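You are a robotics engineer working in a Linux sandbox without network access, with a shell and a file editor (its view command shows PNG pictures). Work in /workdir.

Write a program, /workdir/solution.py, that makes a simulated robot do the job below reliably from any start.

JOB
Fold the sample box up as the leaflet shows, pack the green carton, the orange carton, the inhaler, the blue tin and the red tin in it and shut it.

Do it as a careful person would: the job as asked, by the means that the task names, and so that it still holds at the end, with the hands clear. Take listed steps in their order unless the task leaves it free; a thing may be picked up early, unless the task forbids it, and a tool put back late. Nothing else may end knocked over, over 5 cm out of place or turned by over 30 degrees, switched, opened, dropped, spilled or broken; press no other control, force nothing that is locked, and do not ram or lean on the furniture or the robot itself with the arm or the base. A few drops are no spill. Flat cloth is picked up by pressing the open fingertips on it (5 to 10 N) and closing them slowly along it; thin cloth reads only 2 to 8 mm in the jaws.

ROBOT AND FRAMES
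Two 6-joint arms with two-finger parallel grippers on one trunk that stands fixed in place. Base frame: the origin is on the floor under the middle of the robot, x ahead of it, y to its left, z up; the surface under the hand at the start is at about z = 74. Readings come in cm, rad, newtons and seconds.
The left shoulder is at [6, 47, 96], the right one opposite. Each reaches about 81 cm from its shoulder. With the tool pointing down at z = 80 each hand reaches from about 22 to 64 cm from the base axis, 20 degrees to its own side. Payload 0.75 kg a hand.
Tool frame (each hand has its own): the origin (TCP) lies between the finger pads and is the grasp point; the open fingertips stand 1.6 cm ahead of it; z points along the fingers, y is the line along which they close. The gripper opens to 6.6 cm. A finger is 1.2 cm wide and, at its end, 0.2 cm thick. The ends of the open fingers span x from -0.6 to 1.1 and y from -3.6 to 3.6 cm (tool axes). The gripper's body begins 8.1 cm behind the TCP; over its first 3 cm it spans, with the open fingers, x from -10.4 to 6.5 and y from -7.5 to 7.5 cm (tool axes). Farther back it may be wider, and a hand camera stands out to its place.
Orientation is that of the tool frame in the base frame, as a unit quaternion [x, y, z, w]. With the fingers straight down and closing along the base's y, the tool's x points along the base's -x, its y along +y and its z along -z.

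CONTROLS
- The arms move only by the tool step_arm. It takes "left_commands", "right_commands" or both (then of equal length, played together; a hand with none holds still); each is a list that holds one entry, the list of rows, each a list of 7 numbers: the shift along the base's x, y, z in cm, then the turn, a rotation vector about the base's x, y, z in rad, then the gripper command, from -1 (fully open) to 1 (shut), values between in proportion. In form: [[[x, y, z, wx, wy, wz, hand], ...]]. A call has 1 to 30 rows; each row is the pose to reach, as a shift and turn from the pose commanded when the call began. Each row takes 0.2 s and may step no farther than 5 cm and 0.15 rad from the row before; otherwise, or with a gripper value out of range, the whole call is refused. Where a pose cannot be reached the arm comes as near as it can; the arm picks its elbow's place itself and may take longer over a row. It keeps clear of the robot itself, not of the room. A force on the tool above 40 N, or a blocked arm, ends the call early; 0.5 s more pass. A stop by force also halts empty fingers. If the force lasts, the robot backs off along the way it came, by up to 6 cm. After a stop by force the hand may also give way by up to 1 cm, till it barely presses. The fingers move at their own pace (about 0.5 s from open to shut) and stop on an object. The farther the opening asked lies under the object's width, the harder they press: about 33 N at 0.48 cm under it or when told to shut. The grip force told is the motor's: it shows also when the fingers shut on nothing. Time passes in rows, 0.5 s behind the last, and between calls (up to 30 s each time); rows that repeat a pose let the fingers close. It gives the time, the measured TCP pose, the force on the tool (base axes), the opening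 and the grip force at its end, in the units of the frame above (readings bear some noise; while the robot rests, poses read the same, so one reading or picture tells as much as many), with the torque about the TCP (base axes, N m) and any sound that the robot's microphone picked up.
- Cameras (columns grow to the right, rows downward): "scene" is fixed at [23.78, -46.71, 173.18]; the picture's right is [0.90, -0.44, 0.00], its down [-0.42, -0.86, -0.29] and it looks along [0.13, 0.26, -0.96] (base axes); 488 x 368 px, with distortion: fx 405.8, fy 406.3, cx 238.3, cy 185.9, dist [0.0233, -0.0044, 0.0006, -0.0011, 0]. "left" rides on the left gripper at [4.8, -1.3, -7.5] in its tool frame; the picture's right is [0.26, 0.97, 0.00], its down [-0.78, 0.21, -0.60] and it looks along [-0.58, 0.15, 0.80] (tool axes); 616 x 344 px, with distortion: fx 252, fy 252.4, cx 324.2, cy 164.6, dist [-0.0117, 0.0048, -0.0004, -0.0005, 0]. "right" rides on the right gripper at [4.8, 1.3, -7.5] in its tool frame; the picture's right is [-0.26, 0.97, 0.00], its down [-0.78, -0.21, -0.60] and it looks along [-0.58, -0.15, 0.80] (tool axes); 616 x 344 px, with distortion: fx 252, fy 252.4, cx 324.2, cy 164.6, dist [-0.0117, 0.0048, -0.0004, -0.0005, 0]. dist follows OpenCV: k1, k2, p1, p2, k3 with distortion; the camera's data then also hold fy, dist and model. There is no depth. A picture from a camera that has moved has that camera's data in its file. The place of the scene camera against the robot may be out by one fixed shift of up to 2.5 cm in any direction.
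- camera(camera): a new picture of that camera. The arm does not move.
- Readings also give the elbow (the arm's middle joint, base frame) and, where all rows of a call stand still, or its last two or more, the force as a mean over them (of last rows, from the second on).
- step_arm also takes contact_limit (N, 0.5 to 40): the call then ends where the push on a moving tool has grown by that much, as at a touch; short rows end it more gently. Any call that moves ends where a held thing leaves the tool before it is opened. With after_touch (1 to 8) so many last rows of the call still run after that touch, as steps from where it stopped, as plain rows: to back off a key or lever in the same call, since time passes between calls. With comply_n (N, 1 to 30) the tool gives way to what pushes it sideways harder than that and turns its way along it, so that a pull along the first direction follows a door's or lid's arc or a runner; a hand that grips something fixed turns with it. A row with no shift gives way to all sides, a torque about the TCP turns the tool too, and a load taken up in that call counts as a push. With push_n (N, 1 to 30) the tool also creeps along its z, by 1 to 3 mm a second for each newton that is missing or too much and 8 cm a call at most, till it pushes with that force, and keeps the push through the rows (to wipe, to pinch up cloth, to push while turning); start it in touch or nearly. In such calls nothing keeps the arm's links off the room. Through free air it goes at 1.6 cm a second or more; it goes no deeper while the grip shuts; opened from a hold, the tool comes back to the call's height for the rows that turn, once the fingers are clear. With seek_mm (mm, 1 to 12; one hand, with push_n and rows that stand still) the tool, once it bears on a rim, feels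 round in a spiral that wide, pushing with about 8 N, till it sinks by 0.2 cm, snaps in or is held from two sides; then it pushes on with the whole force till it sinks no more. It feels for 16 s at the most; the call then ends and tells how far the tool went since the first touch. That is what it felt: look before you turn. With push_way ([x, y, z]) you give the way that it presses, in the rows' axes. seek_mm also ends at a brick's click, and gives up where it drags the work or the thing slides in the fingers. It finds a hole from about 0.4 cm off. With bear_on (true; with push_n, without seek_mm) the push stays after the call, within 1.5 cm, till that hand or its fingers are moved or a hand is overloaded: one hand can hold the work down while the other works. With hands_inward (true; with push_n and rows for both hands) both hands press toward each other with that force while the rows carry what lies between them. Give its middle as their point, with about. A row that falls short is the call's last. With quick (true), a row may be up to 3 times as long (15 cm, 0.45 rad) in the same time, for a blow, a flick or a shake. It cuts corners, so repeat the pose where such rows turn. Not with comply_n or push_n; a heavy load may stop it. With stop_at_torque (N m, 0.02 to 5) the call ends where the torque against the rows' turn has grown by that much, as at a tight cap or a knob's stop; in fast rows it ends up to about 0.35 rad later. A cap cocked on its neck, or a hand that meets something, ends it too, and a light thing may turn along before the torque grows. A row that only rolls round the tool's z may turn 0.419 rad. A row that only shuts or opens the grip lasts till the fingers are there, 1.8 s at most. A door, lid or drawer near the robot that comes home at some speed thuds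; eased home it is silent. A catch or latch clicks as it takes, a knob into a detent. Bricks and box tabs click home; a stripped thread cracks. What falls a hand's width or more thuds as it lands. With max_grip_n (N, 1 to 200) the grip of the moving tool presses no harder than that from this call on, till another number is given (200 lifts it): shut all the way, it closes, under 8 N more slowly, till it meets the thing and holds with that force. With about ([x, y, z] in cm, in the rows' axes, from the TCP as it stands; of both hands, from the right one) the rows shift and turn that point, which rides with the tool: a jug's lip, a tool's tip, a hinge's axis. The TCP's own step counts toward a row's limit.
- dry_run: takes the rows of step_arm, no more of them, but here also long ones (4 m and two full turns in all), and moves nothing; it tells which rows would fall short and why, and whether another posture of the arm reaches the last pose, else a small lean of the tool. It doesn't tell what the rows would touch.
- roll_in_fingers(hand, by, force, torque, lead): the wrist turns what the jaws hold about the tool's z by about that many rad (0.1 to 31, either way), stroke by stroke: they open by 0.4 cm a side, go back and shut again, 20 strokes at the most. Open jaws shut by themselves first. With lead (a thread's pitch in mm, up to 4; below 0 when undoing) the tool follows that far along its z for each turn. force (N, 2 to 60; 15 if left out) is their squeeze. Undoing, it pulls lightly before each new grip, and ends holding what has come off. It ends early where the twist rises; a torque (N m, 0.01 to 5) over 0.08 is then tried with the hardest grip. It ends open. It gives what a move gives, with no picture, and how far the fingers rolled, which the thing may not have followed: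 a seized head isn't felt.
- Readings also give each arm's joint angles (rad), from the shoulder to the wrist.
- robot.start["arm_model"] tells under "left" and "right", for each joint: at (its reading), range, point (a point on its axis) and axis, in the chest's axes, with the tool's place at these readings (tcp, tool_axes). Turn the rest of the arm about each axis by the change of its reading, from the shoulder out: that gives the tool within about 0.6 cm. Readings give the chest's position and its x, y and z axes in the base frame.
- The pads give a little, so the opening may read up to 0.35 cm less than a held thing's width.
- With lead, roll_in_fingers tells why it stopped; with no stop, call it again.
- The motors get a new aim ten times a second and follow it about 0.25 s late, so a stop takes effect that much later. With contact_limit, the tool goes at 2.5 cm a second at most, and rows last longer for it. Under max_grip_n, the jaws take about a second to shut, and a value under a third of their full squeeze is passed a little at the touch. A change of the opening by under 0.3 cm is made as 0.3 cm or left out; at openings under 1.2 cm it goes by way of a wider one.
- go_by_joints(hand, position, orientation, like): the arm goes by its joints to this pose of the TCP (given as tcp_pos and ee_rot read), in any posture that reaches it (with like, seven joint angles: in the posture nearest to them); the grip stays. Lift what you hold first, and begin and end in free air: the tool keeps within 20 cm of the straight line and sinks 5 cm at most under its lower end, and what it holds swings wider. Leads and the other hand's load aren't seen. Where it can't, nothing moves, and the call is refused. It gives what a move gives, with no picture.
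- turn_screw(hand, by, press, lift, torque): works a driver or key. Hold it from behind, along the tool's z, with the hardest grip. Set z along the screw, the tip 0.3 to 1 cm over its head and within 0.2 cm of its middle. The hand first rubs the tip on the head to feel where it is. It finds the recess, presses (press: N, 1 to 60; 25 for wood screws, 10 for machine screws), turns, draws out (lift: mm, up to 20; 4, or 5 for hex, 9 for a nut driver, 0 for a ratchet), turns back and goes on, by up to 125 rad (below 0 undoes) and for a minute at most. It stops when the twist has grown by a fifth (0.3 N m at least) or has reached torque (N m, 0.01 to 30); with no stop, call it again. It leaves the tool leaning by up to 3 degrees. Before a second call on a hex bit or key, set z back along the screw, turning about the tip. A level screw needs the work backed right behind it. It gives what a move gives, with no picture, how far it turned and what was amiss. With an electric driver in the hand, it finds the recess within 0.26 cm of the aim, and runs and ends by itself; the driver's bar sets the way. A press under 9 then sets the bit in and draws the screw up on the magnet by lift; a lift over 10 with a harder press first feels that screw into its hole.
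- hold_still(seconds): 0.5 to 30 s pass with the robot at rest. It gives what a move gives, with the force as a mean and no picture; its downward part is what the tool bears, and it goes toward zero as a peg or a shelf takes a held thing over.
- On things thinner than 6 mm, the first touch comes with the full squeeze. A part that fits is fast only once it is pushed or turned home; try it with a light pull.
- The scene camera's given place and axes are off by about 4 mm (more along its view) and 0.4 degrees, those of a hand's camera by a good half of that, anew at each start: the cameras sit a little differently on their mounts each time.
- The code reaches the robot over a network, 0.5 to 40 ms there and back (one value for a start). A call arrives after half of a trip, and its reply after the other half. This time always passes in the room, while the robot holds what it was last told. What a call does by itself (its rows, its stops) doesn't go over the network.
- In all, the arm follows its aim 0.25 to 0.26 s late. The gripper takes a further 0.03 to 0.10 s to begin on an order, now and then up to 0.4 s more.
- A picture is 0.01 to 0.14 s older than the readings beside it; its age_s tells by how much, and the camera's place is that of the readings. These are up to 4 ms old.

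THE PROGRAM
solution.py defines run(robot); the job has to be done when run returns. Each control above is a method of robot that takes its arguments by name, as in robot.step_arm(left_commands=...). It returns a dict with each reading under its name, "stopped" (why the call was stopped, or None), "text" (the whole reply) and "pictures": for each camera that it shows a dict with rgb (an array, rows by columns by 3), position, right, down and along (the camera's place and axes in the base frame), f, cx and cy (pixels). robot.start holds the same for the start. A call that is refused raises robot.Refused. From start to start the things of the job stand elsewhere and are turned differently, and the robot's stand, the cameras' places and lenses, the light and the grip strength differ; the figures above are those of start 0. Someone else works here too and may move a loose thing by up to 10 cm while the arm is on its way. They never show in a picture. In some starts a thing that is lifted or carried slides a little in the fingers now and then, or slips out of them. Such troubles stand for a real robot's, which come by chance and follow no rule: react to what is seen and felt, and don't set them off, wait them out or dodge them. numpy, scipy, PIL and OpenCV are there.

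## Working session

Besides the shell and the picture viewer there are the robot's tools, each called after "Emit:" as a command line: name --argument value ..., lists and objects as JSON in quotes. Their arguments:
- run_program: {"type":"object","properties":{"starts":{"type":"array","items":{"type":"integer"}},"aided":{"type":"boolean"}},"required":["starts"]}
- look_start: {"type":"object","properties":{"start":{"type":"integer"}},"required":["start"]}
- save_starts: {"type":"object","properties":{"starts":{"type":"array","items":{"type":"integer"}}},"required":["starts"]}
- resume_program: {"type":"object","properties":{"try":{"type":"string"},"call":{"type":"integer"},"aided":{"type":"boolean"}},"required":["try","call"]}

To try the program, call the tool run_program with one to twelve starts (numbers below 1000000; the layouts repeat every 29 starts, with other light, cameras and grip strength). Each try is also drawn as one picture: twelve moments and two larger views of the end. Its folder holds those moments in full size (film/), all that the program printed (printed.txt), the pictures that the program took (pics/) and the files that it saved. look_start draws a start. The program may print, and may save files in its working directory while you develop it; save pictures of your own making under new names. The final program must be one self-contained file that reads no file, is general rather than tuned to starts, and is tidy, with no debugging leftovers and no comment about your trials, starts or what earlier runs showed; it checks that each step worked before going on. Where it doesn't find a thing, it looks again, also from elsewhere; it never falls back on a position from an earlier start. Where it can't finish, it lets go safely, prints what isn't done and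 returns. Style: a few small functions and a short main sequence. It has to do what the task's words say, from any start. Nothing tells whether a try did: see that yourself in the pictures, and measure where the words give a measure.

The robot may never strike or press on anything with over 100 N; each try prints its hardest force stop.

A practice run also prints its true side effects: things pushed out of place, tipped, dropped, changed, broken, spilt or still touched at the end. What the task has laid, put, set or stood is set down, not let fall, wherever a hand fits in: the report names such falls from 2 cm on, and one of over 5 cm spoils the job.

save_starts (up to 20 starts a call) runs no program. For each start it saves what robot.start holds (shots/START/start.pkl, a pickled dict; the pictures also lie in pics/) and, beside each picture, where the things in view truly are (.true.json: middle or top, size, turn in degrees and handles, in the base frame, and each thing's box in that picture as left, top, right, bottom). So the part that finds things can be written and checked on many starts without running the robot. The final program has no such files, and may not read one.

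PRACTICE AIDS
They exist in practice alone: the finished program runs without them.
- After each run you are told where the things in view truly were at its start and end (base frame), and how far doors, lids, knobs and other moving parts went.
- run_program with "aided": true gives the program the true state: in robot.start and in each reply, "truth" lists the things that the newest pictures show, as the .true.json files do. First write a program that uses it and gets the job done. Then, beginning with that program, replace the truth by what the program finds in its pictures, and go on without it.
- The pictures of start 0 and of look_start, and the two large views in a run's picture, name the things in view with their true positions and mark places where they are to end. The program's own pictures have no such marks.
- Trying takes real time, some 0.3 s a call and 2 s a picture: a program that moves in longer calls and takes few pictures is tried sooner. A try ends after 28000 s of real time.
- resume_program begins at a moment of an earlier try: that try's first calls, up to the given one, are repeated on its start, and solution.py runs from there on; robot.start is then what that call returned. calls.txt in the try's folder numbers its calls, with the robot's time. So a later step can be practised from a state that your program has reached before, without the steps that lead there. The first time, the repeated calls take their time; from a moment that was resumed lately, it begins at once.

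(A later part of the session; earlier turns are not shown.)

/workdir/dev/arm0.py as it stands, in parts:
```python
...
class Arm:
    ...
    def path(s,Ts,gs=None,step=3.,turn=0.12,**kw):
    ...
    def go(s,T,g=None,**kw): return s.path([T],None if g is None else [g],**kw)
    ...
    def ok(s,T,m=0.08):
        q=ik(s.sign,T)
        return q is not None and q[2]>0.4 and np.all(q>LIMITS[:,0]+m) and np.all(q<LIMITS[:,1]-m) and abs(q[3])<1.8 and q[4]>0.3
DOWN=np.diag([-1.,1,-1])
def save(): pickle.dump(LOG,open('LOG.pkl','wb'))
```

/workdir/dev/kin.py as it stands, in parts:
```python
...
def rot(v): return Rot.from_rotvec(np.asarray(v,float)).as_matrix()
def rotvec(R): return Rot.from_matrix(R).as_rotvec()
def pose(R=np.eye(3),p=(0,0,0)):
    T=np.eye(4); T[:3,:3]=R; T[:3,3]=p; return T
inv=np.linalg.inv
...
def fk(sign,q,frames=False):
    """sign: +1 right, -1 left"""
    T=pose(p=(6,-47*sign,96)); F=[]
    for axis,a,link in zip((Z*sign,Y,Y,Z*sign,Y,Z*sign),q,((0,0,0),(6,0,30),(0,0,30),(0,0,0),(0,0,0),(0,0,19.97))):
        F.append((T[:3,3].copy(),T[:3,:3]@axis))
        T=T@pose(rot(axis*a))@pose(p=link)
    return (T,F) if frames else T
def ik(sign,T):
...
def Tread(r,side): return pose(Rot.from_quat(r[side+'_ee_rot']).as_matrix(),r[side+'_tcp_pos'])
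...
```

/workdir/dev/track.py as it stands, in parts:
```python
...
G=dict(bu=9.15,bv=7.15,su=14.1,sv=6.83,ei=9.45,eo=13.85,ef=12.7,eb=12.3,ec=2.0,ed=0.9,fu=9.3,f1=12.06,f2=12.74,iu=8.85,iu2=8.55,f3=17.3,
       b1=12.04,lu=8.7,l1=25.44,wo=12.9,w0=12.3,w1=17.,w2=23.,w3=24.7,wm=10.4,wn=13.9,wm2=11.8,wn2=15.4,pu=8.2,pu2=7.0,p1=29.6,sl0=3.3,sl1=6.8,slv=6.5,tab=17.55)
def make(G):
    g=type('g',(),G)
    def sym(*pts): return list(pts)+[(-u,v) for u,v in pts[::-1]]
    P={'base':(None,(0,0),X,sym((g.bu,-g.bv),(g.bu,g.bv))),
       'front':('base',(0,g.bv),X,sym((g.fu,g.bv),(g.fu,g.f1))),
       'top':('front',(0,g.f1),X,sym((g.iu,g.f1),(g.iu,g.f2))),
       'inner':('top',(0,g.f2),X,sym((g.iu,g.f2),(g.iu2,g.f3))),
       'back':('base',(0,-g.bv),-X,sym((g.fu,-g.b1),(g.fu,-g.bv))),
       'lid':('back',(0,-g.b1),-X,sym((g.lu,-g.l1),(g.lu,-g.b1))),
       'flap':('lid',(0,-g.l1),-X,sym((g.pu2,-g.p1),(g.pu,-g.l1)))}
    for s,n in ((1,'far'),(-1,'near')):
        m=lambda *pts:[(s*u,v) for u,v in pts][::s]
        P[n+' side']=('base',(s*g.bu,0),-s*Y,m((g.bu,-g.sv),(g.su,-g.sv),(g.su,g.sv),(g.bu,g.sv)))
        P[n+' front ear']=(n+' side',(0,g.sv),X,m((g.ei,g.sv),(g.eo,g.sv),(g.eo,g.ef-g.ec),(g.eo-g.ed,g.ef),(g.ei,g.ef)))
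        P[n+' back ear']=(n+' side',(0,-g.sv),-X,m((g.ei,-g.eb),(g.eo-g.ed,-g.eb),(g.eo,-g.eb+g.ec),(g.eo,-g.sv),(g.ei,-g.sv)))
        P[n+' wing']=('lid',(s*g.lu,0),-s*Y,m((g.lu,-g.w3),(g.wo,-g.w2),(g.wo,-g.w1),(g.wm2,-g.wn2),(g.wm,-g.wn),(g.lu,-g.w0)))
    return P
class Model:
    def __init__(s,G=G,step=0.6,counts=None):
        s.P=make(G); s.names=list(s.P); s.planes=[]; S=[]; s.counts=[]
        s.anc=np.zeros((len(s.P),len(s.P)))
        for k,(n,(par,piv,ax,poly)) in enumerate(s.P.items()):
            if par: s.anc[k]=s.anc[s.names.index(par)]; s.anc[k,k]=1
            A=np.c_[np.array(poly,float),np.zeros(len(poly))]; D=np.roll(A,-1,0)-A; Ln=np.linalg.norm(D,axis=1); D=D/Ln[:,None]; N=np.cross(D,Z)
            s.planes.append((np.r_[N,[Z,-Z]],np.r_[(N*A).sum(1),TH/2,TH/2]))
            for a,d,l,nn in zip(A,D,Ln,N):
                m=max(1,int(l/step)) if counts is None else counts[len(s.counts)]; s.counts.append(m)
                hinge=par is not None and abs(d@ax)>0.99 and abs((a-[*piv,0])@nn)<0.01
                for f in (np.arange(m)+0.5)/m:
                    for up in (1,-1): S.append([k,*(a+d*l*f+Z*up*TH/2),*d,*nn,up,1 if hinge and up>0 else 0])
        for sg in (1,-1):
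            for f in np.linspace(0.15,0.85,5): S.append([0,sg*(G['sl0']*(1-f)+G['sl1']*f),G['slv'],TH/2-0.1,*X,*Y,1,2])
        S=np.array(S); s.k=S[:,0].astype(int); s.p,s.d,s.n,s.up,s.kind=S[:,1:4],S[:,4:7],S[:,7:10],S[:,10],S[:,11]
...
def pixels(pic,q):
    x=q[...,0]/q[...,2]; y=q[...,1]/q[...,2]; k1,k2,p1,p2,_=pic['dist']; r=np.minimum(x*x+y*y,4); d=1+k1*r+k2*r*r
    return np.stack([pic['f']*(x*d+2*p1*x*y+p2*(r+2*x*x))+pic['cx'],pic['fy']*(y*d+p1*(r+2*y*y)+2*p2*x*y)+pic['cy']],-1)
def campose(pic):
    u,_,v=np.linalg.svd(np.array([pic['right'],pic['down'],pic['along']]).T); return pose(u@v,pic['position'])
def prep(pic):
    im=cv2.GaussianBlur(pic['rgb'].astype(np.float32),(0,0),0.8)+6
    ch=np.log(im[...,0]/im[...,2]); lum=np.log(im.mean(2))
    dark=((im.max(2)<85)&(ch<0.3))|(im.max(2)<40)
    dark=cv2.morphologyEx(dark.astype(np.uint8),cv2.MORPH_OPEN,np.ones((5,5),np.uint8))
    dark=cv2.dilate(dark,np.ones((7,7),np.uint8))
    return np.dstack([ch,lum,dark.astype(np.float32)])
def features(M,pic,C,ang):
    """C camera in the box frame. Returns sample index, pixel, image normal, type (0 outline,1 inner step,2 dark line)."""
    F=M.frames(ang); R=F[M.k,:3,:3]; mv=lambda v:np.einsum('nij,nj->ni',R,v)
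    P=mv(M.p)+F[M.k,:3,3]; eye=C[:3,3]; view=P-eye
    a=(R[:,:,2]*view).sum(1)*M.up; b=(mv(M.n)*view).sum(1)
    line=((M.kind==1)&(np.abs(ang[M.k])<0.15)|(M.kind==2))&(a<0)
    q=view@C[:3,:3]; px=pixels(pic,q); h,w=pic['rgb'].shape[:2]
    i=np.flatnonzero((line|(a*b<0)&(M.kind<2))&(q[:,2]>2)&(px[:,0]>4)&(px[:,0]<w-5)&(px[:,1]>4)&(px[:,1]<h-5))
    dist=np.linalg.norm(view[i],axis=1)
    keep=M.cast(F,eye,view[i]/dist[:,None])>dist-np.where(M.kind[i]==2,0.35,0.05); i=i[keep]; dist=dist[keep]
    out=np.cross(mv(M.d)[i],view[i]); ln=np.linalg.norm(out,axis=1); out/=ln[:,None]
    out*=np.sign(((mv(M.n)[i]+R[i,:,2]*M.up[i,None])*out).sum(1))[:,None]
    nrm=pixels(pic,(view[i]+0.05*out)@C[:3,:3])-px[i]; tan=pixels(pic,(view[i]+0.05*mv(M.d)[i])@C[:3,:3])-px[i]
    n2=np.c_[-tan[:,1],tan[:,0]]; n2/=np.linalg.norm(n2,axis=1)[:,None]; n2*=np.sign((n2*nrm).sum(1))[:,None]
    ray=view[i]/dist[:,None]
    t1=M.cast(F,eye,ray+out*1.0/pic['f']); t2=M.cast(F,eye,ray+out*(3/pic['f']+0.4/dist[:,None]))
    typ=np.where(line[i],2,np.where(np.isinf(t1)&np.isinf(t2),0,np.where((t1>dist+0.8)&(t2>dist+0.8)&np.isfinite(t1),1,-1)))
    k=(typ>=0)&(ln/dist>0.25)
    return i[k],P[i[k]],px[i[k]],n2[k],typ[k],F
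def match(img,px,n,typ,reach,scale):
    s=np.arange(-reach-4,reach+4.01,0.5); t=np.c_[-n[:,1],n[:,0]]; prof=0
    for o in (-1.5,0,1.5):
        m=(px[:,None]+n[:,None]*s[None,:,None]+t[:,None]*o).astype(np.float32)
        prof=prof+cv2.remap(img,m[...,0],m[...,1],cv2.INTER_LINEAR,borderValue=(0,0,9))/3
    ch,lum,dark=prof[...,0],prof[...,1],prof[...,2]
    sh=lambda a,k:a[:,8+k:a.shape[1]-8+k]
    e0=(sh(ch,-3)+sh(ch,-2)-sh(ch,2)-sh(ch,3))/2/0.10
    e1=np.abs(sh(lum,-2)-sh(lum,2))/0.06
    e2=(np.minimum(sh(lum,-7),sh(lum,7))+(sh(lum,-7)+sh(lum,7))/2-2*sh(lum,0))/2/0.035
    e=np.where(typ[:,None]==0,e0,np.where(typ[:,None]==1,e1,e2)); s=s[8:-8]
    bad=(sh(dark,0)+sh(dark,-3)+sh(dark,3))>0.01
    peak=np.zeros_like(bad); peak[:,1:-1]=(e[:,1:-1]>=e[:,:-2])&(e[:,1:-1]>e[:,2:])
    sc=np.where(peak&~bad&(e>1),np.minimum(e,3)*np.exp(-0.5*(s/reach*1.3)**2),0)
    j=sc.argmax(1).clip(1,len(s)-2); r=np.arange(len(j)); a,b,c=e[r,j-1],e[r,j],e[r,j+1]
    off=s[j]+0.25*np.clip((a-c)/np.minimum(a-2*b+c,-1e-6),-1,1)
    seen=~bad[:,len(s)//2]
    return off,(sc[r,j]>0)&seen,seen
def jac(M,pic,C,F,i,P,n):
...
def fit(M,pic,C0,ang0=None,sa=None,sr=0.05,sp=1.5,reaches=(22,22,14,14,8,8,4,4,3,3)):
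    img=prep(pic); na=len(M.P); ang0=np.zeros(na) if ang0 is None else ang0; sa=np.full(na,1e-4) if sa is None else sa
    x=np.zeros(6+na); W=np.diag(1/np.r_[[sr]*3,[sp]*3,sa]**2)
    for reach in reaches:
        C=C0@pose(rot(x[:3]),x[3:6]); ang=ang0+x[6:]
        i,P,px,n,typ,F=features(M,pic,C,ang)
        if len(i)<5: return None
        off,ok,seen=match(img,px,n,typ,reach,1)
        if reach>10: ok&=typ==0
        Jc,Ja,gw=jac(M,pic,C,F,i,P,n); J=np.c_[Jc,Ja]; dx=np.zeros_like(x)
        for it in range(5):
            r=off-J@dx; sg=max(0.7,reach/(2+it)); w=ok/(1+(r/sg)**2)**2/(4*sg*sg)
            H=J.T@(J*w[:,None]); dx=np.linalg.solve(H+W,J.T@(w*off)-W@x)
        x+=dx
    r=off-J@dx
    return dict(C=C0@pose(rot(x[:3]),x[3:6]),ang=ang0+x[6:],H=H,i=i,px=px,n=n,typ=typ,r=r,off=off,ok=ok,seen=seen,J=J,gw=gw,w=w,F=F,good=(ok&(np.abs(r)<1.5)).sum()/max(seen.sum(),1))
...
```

View /workdir/m.png

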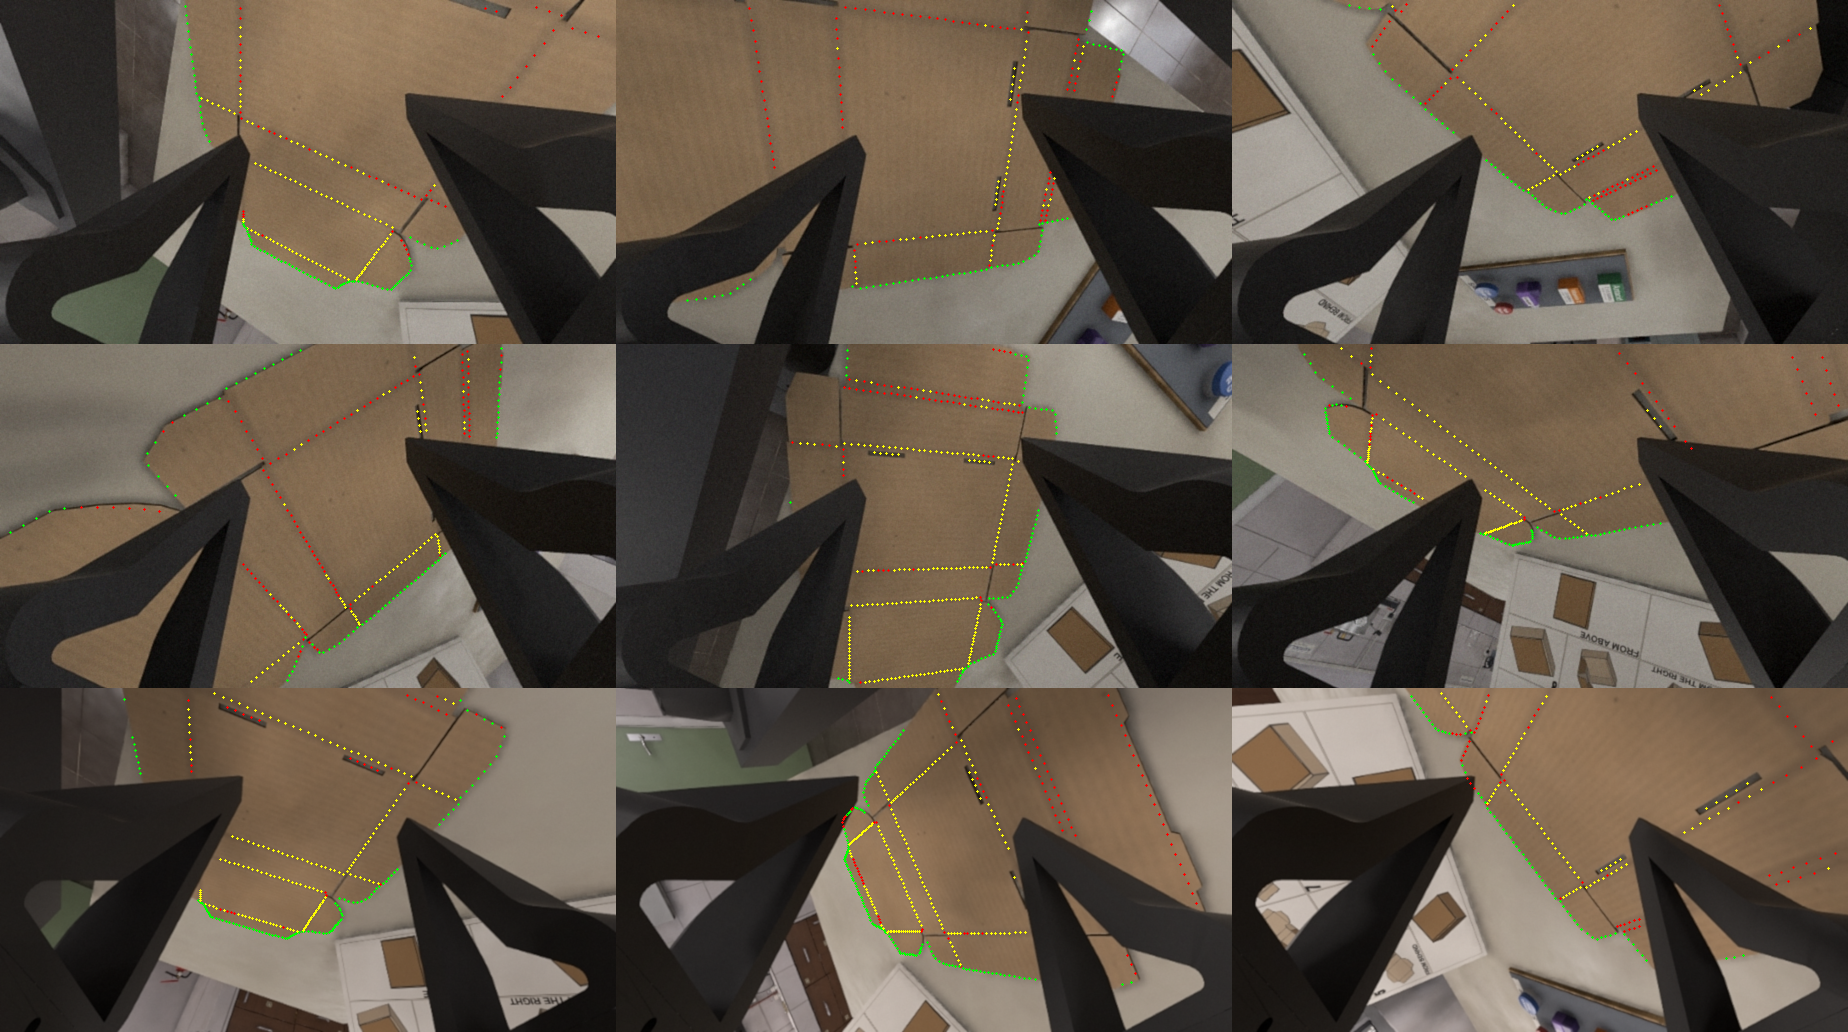

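```bash
cd /workdir/dev; python3 - <<'E'
s=open('track.py').read()
s=s.replace("""        P[n+' wing']=""","""        P[n+' tab']=('inner',(0,g.f3),X,m((g.t0,g.f3-0.02),(g.t1,g.f3-0.02),(g.t1-0.1,g.tab),(g.t0+0.1,g.tab)))
        P[n+' wing']=""")
s=s.replace("tab=17.55)","tab=17.55,t0=3.4,t1=6.7)")
s=s.replace("hinge=par is not None and","hinge=par is not None and 'tab' not in n and n not in('top','inner') and")
s=s.replace("return i[k],P[i[k]],px[i[k]],n2[k],typ[k],F","""across=pixels(pic,(view[i]+0.05*mv(M.n)[i])@C[:3,:3])-px[i]
    scale=np.where(typ==2,np.maximum(1,np.abs((across*n2).sum(1))/0.05*0.5/3.5),1)
    return i[k],P[i[k]],px[i[k]],n2[k],typ[k],F,scale[k]""")
s=s.replace("for o in (-1.5,0,1.5):\n        m=(px[:,None]+n[:,None]*s[None,:,None]+t[:,None]*o)","for o in (-1.5,0,1.5):\n        m=(px[:,None]+(n[:,None]*s[None,:,None]+t[:,None]*o)*scale[:,None,None])")
s=s.replace("return off,(sc[r,j]>0)&seen,seen","return off*scale,(sc[r,j]>0)&seen,seen")
s=s.replace("i,P,px,n,typ,F=features","i,P,px,n,typ,F,scale=features").replace("reach,1)","reach,scale)")
s=s.replace("w=ok/(1+(r/sg)**2)**2/(4*sg*sg)","sg=sg*np.sqrt(scale); w=ok/(1+(r/sg)**2)**2/(4*sg*sg)")
open('track.py','w').write(s)
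E
cat > t2.py <<'E'
from track import *
import pickle,time
np.set_printoptions(precision=2,suppress=True,linewidth=160)
D=pickle.load(open('D.pkl','rb')); g=dict(G); keys=list(g); Cs=[d[6] for d in D]
fixed=dict(bu=9.15,bv=7.16,f1=12.06,f2=12.74,b1=12.04,sv=6.83)
for it in range(5):
    M=Model(g); dP=[]
    for k in keys:
        h=dict(g); h[k]+=1e-4; dP.append((Model(h,counts=M.counts).p-M.p)/1e-4)
    dP=np.array(dP); H=np.eye(len(keys))/0.3**2; b=np.zeros(len(keys)); goods=[]
    for j,d in enumerate(D):
        pic=d[4]; f=fit(M,pic,Cs[j],reaches=(9,6,5,4) if it<3 else (4,3)); Cs[j]=f['C']; goods.append(f['good'])
        Jg=np.einsum('knj,nj->nk',dP[:,f['i']],f['gw']); Jc=f['J'][:,:6]; r=f['r']
        w=f['ok']/(1+(r/(3 if it<3 else 1.2))**2)**2
        A=Jc.T@(Jc*w[:,None])+np.eye(6)*1e-3; Bm=Jc.T@(Jg*w[:,None])
        H+=Jg.T@(Jg*w[:,None])-Bm.T@np.linalg.solve(A,Bm); b+=Jg.T@(w*r)-Bm.T@np.linalg.solve(A,Jc.T@(w*r))
    for k,v in fixed.items(): H[keys.index(k),keys.index(k)]+=1e7; b[keys.index(k)]+=1e7*(v-g[k])
    dx=np.linalg.solve(H,b)
    for k,v in zip(keys,dx): g[k]=round(float(g[k]+v),3)
    print(np.mean(goods),np.abs(dx).max())
print(g)
pickle.dump([(*d[:6],C,gd) for d,C,gd in zip(D,Cs,goods)],open('D.pkl','wb'))
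# mosaic
s=30; v,u=np.meshgrid(np.arange(19,-31,-1/s),np.arange(15.5,-15.5,-1/s)); P=np.stack([u,v,u*0+0.3],-1); acc=0; ws=1e-9
for d,C in list(zip(D,Cs))[:36]:
    pic=d[4]; q=(P-C[:3,3])@C[:3,:3]; m=pixels(pic,q).astype(np.float32); dk=cv2.dilate(prep(pic)[...,2],np.ones((5,5)))
    w=cv2.remap(1-dk,m[...,0],m[...,1],cv2.INTER_NEAREST)*(q[...,2]>1)*(C[2,3]/np.linalg.norm(q,axis=-1))**8/np.maximum(q[...,2],1)**4
    acc=acc+cv2.remap(pic['rgb'][...,::-1].astype(np.float32),m[...,0],m[...,1],cv2.INTER_CUBIC)*w[...,None]; ws=ws+w*1e0
im=np.clip(acc/(ws[...,None]-1e-9+1e-15)*1.3,0,255).astype(np.uint8)
for n,(_,_,_,poly) in make(g).items():
    for a,b in poly: cv2.circle(im,(int(round((19-b)*s)),int(round((15.5-a)*s))),2,(255,0,0),-1)
cv2.imwrite('/workdir/m.png',im)
E
python3 t2.py
```

```text
0.8676614288193611 0.3363549379196283
0.902245702920379 0.13626435690588426
0.9000557716518158 0.15146381114235605
0.8951796994887106 0.07379335330681658
0.8925980323495742 0.09115872061749555
{'bu': 9.15, 'bv': 7.16, 'su': 14.019, 'sv': 6.83, 'ei': 8.895, 'eo': 13.831, 'ef': 12.791, 'eb': 12.492, 'ec': 1.993, 'ed': 0.992, 'fu': 9.743, 'f1': 12.06, 'f2': 12.74, 'iu': 8.857, 'iu2': 8.574, 'f3': 17.433, 'b1': 12.04, 'lu': 8.677, 'l1': 25.361, 'wo': 12.746, 'w0': 12.355, 'w1': 17.194, 'w2': 23.074, 'w3': 24.647, 'wm': 10.425, 'wn': 13.511, 'wm2': 11.688, 'wn2': 15.148, 'pu': 8.166, 'pu2': 6.993, 'p1': 29.347, 'sl0': 3.396, 'sl1': 6.958, 'slv': 6.386, 'tab': 17.731, 't0': 3.34, 't1': 6.758}
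```

View /workdir/m.png

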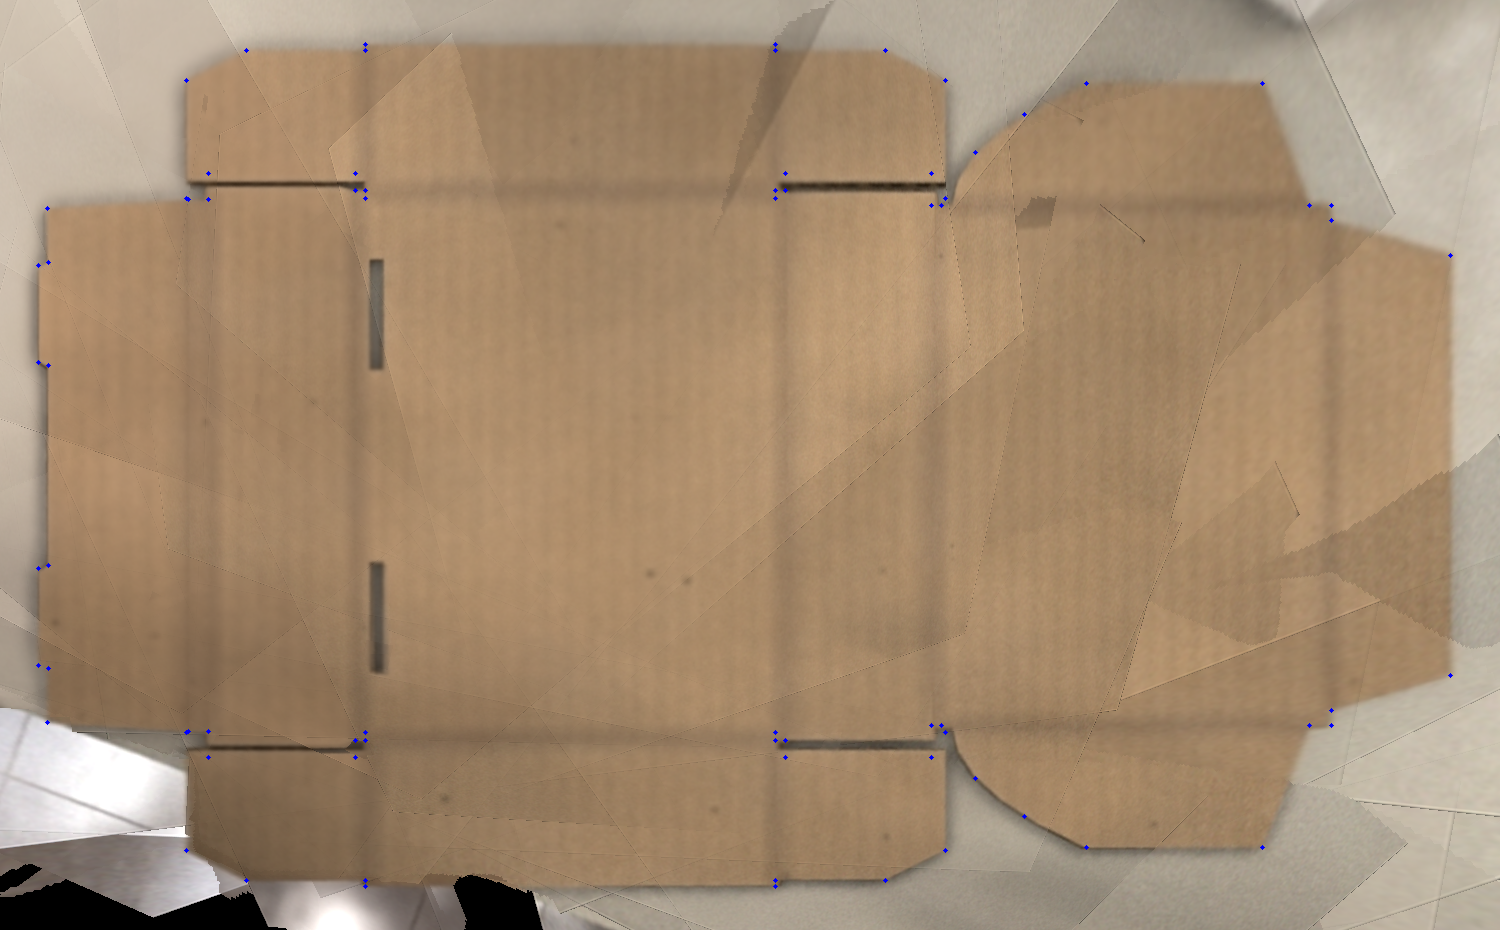

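```bash
cd /workdir/dev; python3 - <<'E'
import re
s=open('track.py').read()
a=s.index('G=dict'); b=s.index('def make')
s=s[:a]+"""G={'bu': 9.15, 'bv': 7.16, 'su': 14.02, 'sv': 6.83, 'ei': 9.45, 'eo': 13.83, 'ef': 12.79, 'eb': 12.49, 'ec': 2.0, 'ed': 1.0, 'fu': 9.3, 'f1': 12.06, 'f2': 12.74, 'iu': 8.86, 'iu2': 8.57, 'f3': 17.43, 'b1': 12.04, 'lu': 8.68, 'l1': 25.36, 'wo': 12.74, 'w0': 12.75, 'w1': 17.2, 'w2': 23.07, 'w3': 24.65, 'wm': 10.42, 'wn': 13.51, 'wm2': 11.69, 'wn2': 15.15, 'pu': 8.17, 'pu2': 7.0, 'p1': 29.35, 'sl0': 3.2, 'sl1': 6.87, 'slv': 6.45, 'tab': 17.73, 't0': 3.35, 't1': 6.75}
"""+s[b:]
s=s.replace("sym((g.fu,-g.b1),(g.fu,-g.bv))","sym((g.bu,-g.b1),(g.bu,-g.bv))").replace("(g.wm,-g.wn),(g.lu,-g.w0)","(g.wm,-g.wn),(9.6,-13.0),(g.lu,-g.w0)")
open('track.py','w').write(s)
E
cat > t3.py <<'E'
from track import *
import pickle
from scipy.optimize import least_squares
np.set_printoptions(precision=2,suppress=True,linewidth=160)
D=pickle.load(open('D.pkl','rb')); M=Model(); out=[]
for d in D:
    f=fit(M,d[4],d[6],reaches=(4,3,3)); out.append((*d[:6],f['C'],f['good'],f['H'][:6,:6]))
pickle.dump(out,open('D2.pkl','wb'))
E
python3 t3.py
cat > t4.py <<'E'
from track import *
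import pickle
from scipy.optimize import least_squares
np.set_printoptions(precision=2,suppress=True,linewidth=160)
D=pickle.load(open('D2.pkl','rb'))
def gtorque(sg,q):
    T,F=fk(sg,q,True); w=F[3][0]
    ms=[(1,0.8,(F[1][0]+F[2][0])/2),(2,0.32,F[2][0]*2/3+w/3),(3,0.41,F[2][0]*0.17+w*0.83),(4,0.12,w+T[:3,2]*4),(5,0.6,w+T[:3,2]*9-T[:3,0]*1.5)]
    return np.array([sum(np.cross(c-F[j][0],-Z*9.81*m)@F[j][1] for k,m,c in ms if k>=j)/100 for j in range(6)])
for run in ('007_start3','007_start32','007_start10'):
  for side,sg in (('right',1),('left',-1)):
    E=[d for d in D if d[0]==run and d[1]==side]
    rows=[];prev=None
    for d in E:
        _,_,cmd,r,pic,B,C,good,H=d; Tr=Tread(r,side); Mt=inv(Tr)@campose(pic); q=ik(sg,Tr)
        Tt=B@C@inv(Mt); qt=ik(sg,Tt); qc=ik(sg,cmd)
        sd=np.sqrt(np.diag(inv(H)))
        if run=='007_start3' and qt is not None: print(side[0],'dq',np.degrees(qt-q),'cmd-q',np.degrees(qc-q),'g',gtorque(sg,q),'dp',(Tt-Tr)[:3,3],round(good,2),sd[3:].max().round(2))
E
python3 t4.py
```

```text
r dq [ 1.17 -0.05  0.33 -1.58 -1.36  3.54] cmd-q [-0.36  0.63 -0.57  0.78  0.05 -0.15] g [ 0.    7.38  2.98  0.03 -0.21 -0.03] dp [-0.11  0.42 -0.29] 0.93 0.1
r dq [ 1.29 -0.35  0.71 -1.3  -2.04  3.13] cmd-q [-0.03 -0.07  0.3  -0.13 -0.07 -0.74] g [ 0.    3.89  2.75 -0.25 -0.1   0.05] dp [-0.18  0.06 -0.49] 0.92 0.08
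r dq [ 1.05 -1.74  3.46 -1.24 -3.3   3.55] cmd-q [ 0.18  0.58 -0.91 -0.87  0.37 -0.36] g [ 0.    8.04  3.17  0.02 -0.24 -0.01] dp [-0.4   0.22 -0.37] 0.93 0.14
r dq [ 1.03 -0.    0.75 -0.69 -2.05  2.68] cmd-q [ 0.11 -0.39  0.18 -0.32 -1.45 -0.14] g [ 0.    4.85  2.3  -0.19 -0.07  0.03] dp [-0.23  0.03 -0.46] 0.81 0.1
r dq [ 1.21 -0.65  1.37 -1.29 -2.4   3.42] cmd-q [ 0.26  0.82 -1.01 -0.65  0.12  0.09] g [ 0.    6.15  2.83 -0.17 -0.1   0.03] dp [-0.3   0.19 -0.41] 0.82 0.1
r dq [ 1.29  0.09  0.45 -1.64 -1.52  3.89] cmd-q [ 0.13  1.05 -1.51 -0.29  1.21  0.53] g [ 0.    6.75  3.12  0.21 -0.03 -0.02] dp [-0.32  0.66 -0.18] 0.95 0.09
r dq [ 0.81 -0.2   0.83 -0.97 -2.06  2.5 ] cmd-q [ 0.43  0.37 -0.22 -0.81 -1.19  0.45] g [ 0.    5.54  2.54 -0.18 -0.01  0.02] dp [-0.07  0.08 -0.3 ] 0.8 0.11
r dq [ 1.22 -0.46  1.01 -1.5  -2.06  3.22] cmd-q [ 0.34  0.83 -1.32 -0.52  0.56  0.58] g [ 0.    6.64  2.81 -0.14 -0.06  0.02] dp [-0.28  0.22 -0.34] 0.77 0.11
r dq [ 0.73 -0.47  1.05 -1.2  -2.04  3.05] cmd-q [ 0.32 -1.19  0.83 -1.32 -1.56  0.79] g [ 0.    5.81  3.06 -0.06  0.08 -0.  ] dp [-0.03  0.22 -0.12] 0.88 0.2
r dq [ 0.9  -0.61  1.3  -1.31 -2.29  2.77] cmd-q [ 0.36  0.59 -0.6  -0.28 -1.14 -0.03] g [ 0.    6.26  2.6  -0.26 -0.14  0.04] dp [-0.24 -0.03 -0.41] 0.78 0.14
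r dq [ 1.35 -0.04  0.48 -1.7  -1.73  3.9 ] cmd-q [ 0.15 -0.1  -1.1  -0.58  0.64  0.58] g [ 0.    5.56  3.1   0.08  0.09 -0.  ] dp [-0.17  0.59 -0.13] 0.96 0.11
r dq [ 1.3  -0.29  0.95 -1.61 -1.86  3.9 ] cmd-q [ 0.01  1.19 -1.57 -0.26  1.    0.6 ] g [ 0.    7.08  2.8   0.22 -0.21 -0.05] dp [-0.26  0.52 -0.2 ] 0.93 0.1
r dq [ 1.54  0.06  0.45 -1.06 -2.31  2.9 ] cmd-q [ 0.11  0.53  0.06  0.65 -0.49 -1.12] g [ 0.    3.88  2.1  -0.17 -0.11  0.05] dp [-0.2   0.07 -0.51] 0.91 0.09
r dq [ 1.31 -0.69  1.42 -1.52 -2.33  3.74] cmd-q [ 0.54  0.45 -0.25 -1.32 -0.18  0.47] g [ 0.    5.7   3.05  0.02 -0.07 -0.  ] dp [-0.21  0.26 -0.29] 0.94 0.12
r dq [ 1.17 -0.59  1.01 -1.45 -2.03  3.04] cmd-q [ 0.54  0.85 -0.12 -0.43 -0.53 -0.07] g [ 0.    5.61  2.59 -0.25 -0.17  0.05] dp [-0.33  0.03 -0.44] 0.87 0.09
r dq [ 1.25 -0.17  0.59 -1.6  -1.73  3.48] cmd-q [-0.08  0.75 -1.12  0.13  0.62  0.19] g [ 0.    7.16  3.1   0.03 -0.04 -0.01] dp [-0.15  0.52 -0.23] 0.92 0.08
r dq [ 1.38  0.49 -0.48 -1.93 -1.07  3.85] cmd-q [-0.3  -0.59  0.63  1.45 -0.73 -1.26] g [ 0.    5.05  3.21 -0.01  0.16  0.02] dp [-0.16  0.68 -0.08] 0.91 0.14
r dq [ 1.46 -0.18  0.58 -1.97 -1.92  4.07] cmd-q [-0.36  1.07 -0.19  0.31 -0.13 -1.14] g [0.   4.9  2.95 0.02 0.17 0.02] dp [-0.21  0.51 -0.06] 0.91 0.13
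r dq [ 1.07 -0.55  1.29 -1.39 -2.22  3.44] cmd-q [ 0.26  0.97 -1.55 -0.48  0.89 -0.12] g [ 0.    7.38  3.07 -0.1  -0.08  0.01] dp [-0.24  0.28 -0.37] 0.89 0.16
r dq [ 1.2  -0.01  0.5  -1.85 -1.9   3.8 ] cmd-q [-0.28 -0.44 -0.01  1.68 -0.54 -1.95] g [0.   5.58 2.58 0.07 0.21 0.03] dp [-0.44  0.65  0.02] 0.86 0.11
r dq [ 1.27 -0.04  0.63 -1.52 -1.66  4.05] cmd-q [-0.09  0.91 -1.48  0.11  0.67 -0.13] g [ 0.    7.59  2.92  0.25 -0.19 -0.04] dp [-0.27  0.66 -0.23] 0.91 0.11
r dq [ 1.26 -0.27  0.94 -1.8  -1.8   3.74] cmd-q [ 0.12  1.01 -1.65  0.1   0.98  0.05] g [ 0.    7.97  3.23  0.04 -0.11 -0.02] dp [-0.22  0.45 -0.34] 0.93 0.07
l dq [ 0.77 -0.18  0.42 -0.65 -1.06 -0.96] cmd-q [ 0.06  0.73 -2.26 -0.56  1.2   0.16] g [ 0.    8.54  3.46  0.03  0.04 -0.  ] dp [-0.39 -0.44 -0.05] 0.95 0.08
l dq [ 0.87 -0.27  0.4  -0.9  -1.2  -1.05] cmd-q [-0.01 -1.22 -0.44  0.34  0.13  0.  ] g [ 0.    7.85  3.45 -0.07  0.15  0.02] dp [-0.34 -0.45  0.04] 0.94 0.09
l dq [ 0.8  -0.36  0.72 -0.81 -1.47 -0.95] cmd-q [ 0.44  0.9  -2.34 -0.95  1.07  0.21] g [ 0.    8.32  3.57 -0.06  0.18  0.01] dp [-0.37 -0.45  0.01] 0.9 0.11
l dq [ 0.94  0.28 -0.6  -0.83 -0.06 -0.67] cmd-q [ 0.21  0.74 -1.68 -0.39  1.17  0.35] g [ 0.    7.9   3.26  0.2   0.16 -0.01] dp [-0.54 -0.68  0.14] 0.86 0.08
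l dq [ 0.63 -0.59  1.28 -0.38 -2.25 -1.48] cmd-q [ 0.28  0.25 -1.28 -0.43  0.09  0.15] g [ 0.    8.32  3.44 -0.33  0.03  0.03] dp [-0.21 -0.43 -0.17] 0.88 0.14
l dq [ 1.12 -0.15  0.18 -2.08 -0.6   0.75] cmd-q [ 0.28 -0.84 -0.8  -1.31  0.44  1.24] g [ 0.    6.98  3.1   0.03  0.31 -0.  ] dp [-0.56 -0.49  0.16] 0.84 0.09
l dq [ 0.95 -0.44  0.65 -0.35 -2.28 -1.9 ] cmd-q [-0.09  0.7  -1.36 -0.03  0.89  0.08] g [ 0.    7.25  3.12 -0.3  -0.04  0.06] dp [-0.25 -0.37 -0.13] 0.91 0.08
l dq [ 0.62 -0.07  0.18 -0.19 -1.32 -1.87] cmd-q [-0.2  -0.94 -1.37  1.2   0.8  -1.16] g [ 0.    7.33  3.23 -0.23  0.04  0.03] dp [-0.17 -0.36 -0.06] 0.94 0.12
l dq [ 0.93  0.23 -0.6  -0.25  0.09 -1.16] cmd-q [-0.41  0.35 -0.5   0.91 -1.09 -1.52] g [0.   7.23 3.2  0.16 0.21 0.05] dp [-0.7  -0.65  0.14] 0.9 0.13
l dq [ 0.74 -0.11  0.22 -0.92 -1.28 -1.48] cmd-q [-0.27  0.53 -0.79  3.79  0.04 -3.55] g [ 0.    7.42  3.14 -0.06  0.2   0.03] dp [-0.29 -0.35  0.09] 0.87 0.14
l dq [ 0.93  1.51 -3.1  -0.17  1.85 -1.61] cmd-q [-0.46  0.05 -0.8   0.83 -0.76 -0.95] g [0.   8.4  3.51 0.26 0.16 0.05] dp [-0.61 -0.81  0.12] 0.87 0.14
l dq [ 1.05 -0.    0.17 -2.18 -1.88  0.29] cmd-q [-0.35 -1.15 -0.47  0.26  1.2  -0.6 ] g [ 0.    6.98  3.04 -0.05  0.27  0.05] dp [-0.26 -0.42  0.02] 0.89 0.07
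l dq [ 0.57  0.35 -0.72 -0.26 -0.57 -1.24] cmd-q [-0.24  1.38 -3.22  0.78  1.65 -0.04] g [ 0.    8.66  3.41  0.01 -0.01 -0.  ] dp [-0.29 -0.54 -0.01] 0.83 0.1
l dq [ 0.74 -1.12  2.09 -0.71 -2.31 -1.93] cmd-q [ 0.21  1.71 -3.38  0.78  1.58  0.25] g [ 0.    8.59  3.37 -0.31 -0.05  0.03] dp [-0.36 -0.38 -0.18] 0.91 0.09
```

```bash
cd /workdir/dev; cat > t4.py <<'E'
from track import *
import pickle
from scipy.optimize import least_squares
np.set_printoptions(precision=2,suppress=True,linewidth=160)
D=pickle.load(open('D2.pkl','rb'))
def gtorque(sg,q):
    T,F=fk(sg,q,True); w=F[3][0]
    ms=[(1,0.8,(F[1][0]+F[2][0])/2),(2,0.32,F[2][0]*2/3+w/3),(3,0.41,F[2][0]*0.17+w*0.83),(4,0.12,w+T[:3,2]*4),(5,0.6,w+T[:3,2]*9-T[:3,0]*1.5)]
    return np.array([sum(np.cross(c-F[j][0],-Z*9.81*m)@F[j][1] for k,m,c in ms if k>=j)/100 for j in range(6)])
d2=np.pi/180
for mode in ('tool','tool+base','tool+q','all'):
 print(mode)
 for run in ('007_start3','007_start32','007_start10'):
  for side,sg in (('right',1),('left',-1)):
    E=[d for d in D if d[0]==run and d[1]==side]; rows=[]
    for d in E:
        _,_,cmd,r,pic,B,C,good,H=d; Tr=Tread(r,side); Mt=inv(Tr)@campose(pic)
        Tr=campose(pic)@inv(np.array(rows[0][2])) if rows else Tr
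        q=ik(sg,Tr); rows.append((q,gtorque(sg,q),rows[0][2] if rows else Mt,B,C))
    def res(x):
        out=[]
        for q,g,Mt,B,C in rows:
            T=fk(sg,q+x[9:15]*d2+x[15:21]*g*d2)@pose(rot(x[:3]*d2),x[3:6])
            Tt=B@pose(rot(Z*x[6]*d2),(x[7],x[8],0))@C@inv(Mt)
            out.append(np.r_[Tt[:3,3]-T[:3,3],rotvec(Tt[:3,:3]@T[:3,:3].T)/d2])
        return np.array(out)
    s=np.r_[[3]*3,[.5]*3,[.5,.3,.3] if mode!='tool' else [1e-3]*3,[1 if mode in('tool+q','all') else 1e-3]*6,[1 if mode=='all' else 1e-3]*6]
    o=least_squares(lambda x:np.r_[(res(x)/([.07]*3+[.25]*3)).ravel(),x/s],np.zeros(21))
    print(run,side[0],'rms',res(o.x).std(0),'tool',o.x[:6],'B',o.x[6:9],*(('q',o.x[9:15],'k',o.x[15:]) if mode in('all','tool+q') else ()))
E
python3 t4.py
```

```text
tool
007_start3 r rms [0.17 0.22 0.21 1.18 0.47 0.49] tool [ 0.7  -1.18  1.87  0.16  0.28  0.28] B [-0. -0. -0.]
007_start3 l rms [0.29 0.18 0.19 0.45 0.44 0.32] tool [-0.11 -0.72  2.14  0.18 -0.34  0.12] B [-0.  0.  0.]
007_start32 r rms [0.17 0.21 0.2  1.16 0.5  0.5 ] tool [ 0.69 -1.07  1.71  0.1   0.23  0.13] B [-0. -0. -0.]
007_start32 l rms [0.27 0.17 0.18 0.45 0.34 0.27] tool [ 0.   -0.97  2.35  0.3  -0.17  0.09] B [-0.  0.  0.]
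007_start10 r rms [0.26 0.12 0.21 0.93 1.04 0.7 ] tool [-1.66  1.01 -0.26  0.59  0.29 -0.65] B [0. 0. 0.]
007_start10 l rms [0.07 0.12 0.1  0.3  0.33 0.21] tool [-0.63 -0.31  0.14 -0.06  0.08  0.21] B [-0.  0. -0.]
tool+base
007_start3 r rms [0.11 0.23 0.18 1.06 0.3  0.49] tool [ 0.64 -1.29  2.94  0.23  0.08  0.27] B [-1.17 -0.12 -0.34]
007_start3 l rms [0.14 0.13 0.11 0.45 0.4  0.32] tool [-0.11 -0.61  2.53  0.04  0.06 -0.08] B [-0.44  0.46  0.4 ]
007_start32 r rms [0.12 0.22 0.17 1.04 0.31 0.5 ] tool [ 0.63 -1.18  2.75  0.15  0.02  0.12] B [-1.14 -0.09 -0.35]
007_start32 l rms [0.09 0.11 0.11 0.45 0.31 0.27] tool [ 0.01 -0.85  2.74  0.19  0.23 -0.12] B [-0.45  0.41  0.43]
007_start10 r rms [0.27 0.14 0.17 0.9  0.99 0.7 ] tool [-1.64  1.01 -0.55  0.61  0.47 -0.65] B [0.31 0.06 0.27]
007_start10 l rms [0.07 0.11 0.09 0.35 0.34 0.23] tool [-0.64 -0.21  0.58 -0.13  0.12  0.2 ] B [-0.49  0.05 -0.02]
tool+q
007_start3 r rms [0.06 0.06 0.05 0.14 0.12 0.15] tool [ 0.17 -0.15  2.89  0.14  0.08  0.19] B [-0.01  0.26  0.02] q [ 0.85  0.12 -0.22 -1.43 -1.26  0.32] k [-0. -0.  0.  0.  0. -0.]
007_start3 l rms [0.06 0.07 0.03 0.16 0.22 0.21] tool [-0.33  0.01  2.06  0.07  0.01 -0.14] B [-0.73  0.25 -0.03] q [ 0.31  0.43 -0.52 -0.39 -0.89 -0.23] k [-0.  0. -0.  0.  0. -0.]
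007_start32 r rms [0.05 0.05 0.03 0.1  0.1  0.12] tool [ 0.11 -0.08  2.75  0.07  0.02  0.04] B [ 0.02  0.23 -0.01] q [ 0.88  0.07 -0.12 -1.5  -1.24  0.31] k [-0. -0.  0. -0.  0. -0.]
007_start32 l rms [0.04 0.05 0.02 0.13 0.11 0.14] tool [-0.18 -0.25  2.22  0.2   0.19 -0.11] B [-0.71  0.23 -0.  ] q [ 0.29  0.33 -0.52 -0.43 -0.77 -0.25] k [ 0.  0. -0.  0. -0. -0.]
007_start10 r rms [0.04 0.03 0.04 0.13 0.12 0.1 ] tool [-0.32  0.06 -1.11  0.55  0.41 -0.51] B [-0.28  0.24  0.42] q [-0.67 -0.07 -0.09  2.41 -0.56 -0.12] k [-0. -0.  0.  0. -0. -0.]
007_start10 l rms [0.04 0.07 0.04 0.14 0.09 0.1 ] tool [-0.22 -0.2  -0.02 -0.12  0.05 -0.03] B [-0.44  0.14  0.07] q [ 0.11  0.34 -0.17 -0.9   0.07  0.  ] k [0. 0. 0. 0. 0. 0.]
all
007_start3 r rms [0.05 0.06 0.05 0.14 0.12 0.14] tool [ 0.16 -0.18  2.88  0.14  0.09  0.19] B [-0.    0.28  0.03] q [ 0.84  0.31 -0.44 -1.43 -1.23  0.32] k [-0.   -0.03  0.07  0.28  0.04 -0.45]
007_start3 l rms [0.06 0.07 0.03 0.16 0.2  0.2 ] tool [-0.3  -0.02  2.07  0.06  0.01 -0.1 ] B [-0.73  0.24 -0.01] q [ 0.31  0.26 -0.39 -0.36 -0.89 -0.23] k [-0.    0.01 -0.01  0.45  0.16 -0.27]
007_start32 r rms [0.05 0.05 0.03 0.1  0.1  0.11] tool [ 0.1  -0.07  2.74  0.07  0.02  0.03] B [ 0.03  0.24 -0.01] q [ 0.87  0.14 -0.27 -1.51 -1.26  0.3 ] k [-0.   -0.01  0.05 -0.06  0.05 -0.68]
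007_start32 l rms [0.04 0.05 0.02 0.13 0.11 0.13] tool [-0.18 -0.26  2.25  0.2   0.19 -0.1 ] B [-0.72  0.24  0.01] q [ 0.27  0.04  0.   -0.41 -0.72 -0.25] k [-0.    0.04 -0.16  0.13 -0.15 -0.02]
007_start10 r rms [0.04 0.03 0.03 0.12 0.12 0.1 ] tool [-0.32  0.07 -1.14  0.55  0.41 -0.54] B [-0.27  0.26  0.43] q [-0.68  0.18 -0.35  2.41 -0.59 -0.13] k [-0.   -0.03  0.07 -0.11 -0.21 -0.67]
007_start10 l rms [0.04 0.06 0.03 0.13 0.09 0.09] tool [-0.21 -0.2  -0.03 -0.12  0.06 -0.02] B [-0.43  0.14  0.08] q [ 0.12 -0.04  0.08 -0.9   0.06  0.  ] k [ 0.    0.05 -0.07  0.12  0.18  0.06]
```

```bash
cd /workdir; cat > solution.py <<'E'
import sys; sys.path.insert(0,'/workdir/dev')
from arm0 import *
def run(robot):
    rng=np.random.default_rng(1)
    R=Arm(robot,'right'); L=Arm(robot,'left')
    for a,c in ((R,(32,-30,86)),(L,(32,22,88))):
        a.go(pose(DOWN,np.add(c,(0,0,8))),-1)
        for k in range(8):
            T=pose(rot([*rng.uniform(-.4,.4,2),0])@rot(Z*rng.uniform(-.8,.8))@DOWN,c+rng.uniform(-1,1,3)*(5,9,3))
            if not a.ok(T): continue
            a.go(T)
            a.go(T)
            for j in range(3):
                d=rng.normal(size=3); d*=rng.choice([0.1,0.25,0.5])/np.linalg.norm(d); w=rng.normal(size=3)*rng.choice([0,0.01])
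                for i in range(4):
                    T=pose(rot(w)@T[:3,:3],T[:3,3]+d); a.go(T)
    save()
E
```

```text
(no output)
```

Emit:
run_program --starts '[3]'

```text
start 3: the program ran to its end; ended at 179 s after 212 calls; force stops 0; side effects: none; picture: runs/008_start3/film.png
truly, at the start (base frame, cm): sample box middle [34.4, -15.5, 74.1], turned -159.0 degrees; green carton middle [39.2, 18.5, 75.8], turned 87.0 degrees; sample box inside top [34.5, -15.7, 74.3], turned -159.0 degrees; orange carton middle [45.8, 18.2, 75.8], turned 87.0 degrees; inhaler middle [52.7, 18.3, 75.8], turned 87.0 degrees; blue tin middle [59.2, 13.8, 75.8], turned 87.0 degrees; red tin middle [59.6, 21.2, 75.8], turned 87.0 degrees; sample box front wall middle [31.0, -6.5, 74.1], turned to -0.0 degrees (shut 90.0, open 0.0); sample box wall top middle [30.0, -3.9, 74.1], turned to -0.0 degrees (shut 90.0, open 0.0); sample box inner wall middle [29.1, -1.4, 74.1], turned to 0.0 degrees (shut 90.0, open 0.0); sample box right side middle [23.5, -19.6, 74.1], turned to 0.0 degrees (shut 90.0, open 0.0); sample box left side middle [45.3, -11.4, 74.1], turned to 0.0 degrees (shut 90.0, open 0.0); sample box right front ear middle [20.1, -10.5, 74.1], turned to -0.0 degrees (shut 90.0, open 0.0); sample box left front ear middle [41.8, -2.3, 74.1], turned to -0.0 degrees (shut 90.0, open 0.0); sample box back wall middle [37.8, -24.6, 74.1], turned to -0.0 degrees (shut 90.0, open 0.0); sample box right back ear middle [26.9, -28.6, 74.1], turned to 0.0 degrees (shut 90.0, open 0.0)
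truly, at the end (base frame, cm): sample box middle [34.4, -15.5, 74.1], turned -159.0 degrees; green carton middle [39.2, 18.5, 75.8], turned 87.0 degrees; sample box inside top [34.5, -15.7, 74.3], turned -159.0 degrees; orange carton middle [45.8, 18.2, 75.8], turned 87.0 degrees; inhaler middle [52.7, 18.3, 75.8], turned 87.0 degrees; blue tin middle [59.2, 13.8, 75.8], turned 87.0 degrees; red tin middle [59.6, 21.2, 75.8], turned 87.0 degrees; sample box right lid wing middle [31.2, -37.1, 74.1], turned to 0.0 degrees (shut 90.0, open 0.0); sample box right back ear middle [26.9, -28.6, 74.1], turned to 0.0 degrees (shut 90.0, open 0.0); sample box lid middle [41.0, -33.1, 74.1], turned to 0.0 degrees (shut 90.0, open 0.0); sample box back wall middle [37.8, -24.6, 74.1], turned to -0.0 degrees (shut 90.0, open 0.0); sample box lid flap middle [44.0, -41.2, 74.1], turned to 0.0 degrees (shut 90.0, open 0.0); sample box right side middle [23.5, -19.6, 74.1], turned to 0.0 degrees (shut 90.0, open 0.0); sample board middle [50.0, 18.0, 74.4], turned 87.0 degrees; sample box left lid wing middle [51.0, -29.6, 74.1], turned to 0.0 degrees (shut 90.0, open 0.0); sample box left back ear middle [48.6, -20.4, 74.1], turned to 0.0 degrees (shut 90.0, open 0.0)
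truly, parts that move: sample box front wall turns from 90 (shut) to 0 (open) degrees: -0 at the start, -0 to -0 on the way, -0 at the end; sample box wall top turns from 90 (shut) to 0 (open) degrees: -0 at the start, -0 to -0 on the way, -0 at the end; sample box inner wall turns from 90 (shut) to 0 (open) degrees: 0 at the start, 0 to 0 on the way, 0 at the end; sample box right side turns from 90 (shut) to 0 (open) degrees: 0 at the start, 0 to 0 on the way, 0 at the end; sample box left side turns from 90 (shut) to 0 (open) degrees: 0 at the start, 0 to 0 on the way, 0 at the end; sample box right front ear turns from 90 (shut) to 0 (open) degrees: -0 at the start, -0 to -0 on the way, -0 at the end; sample box left front ear turns from 90 (shut) to 0 (open) degrees: -0 at the start, -0 to -0 on the way, -0 at the end; sample box back wall turns from 90 (shut) to 0 (open) degrees: -0 at the start, -0 to -0 on the way, -0 at the end
```

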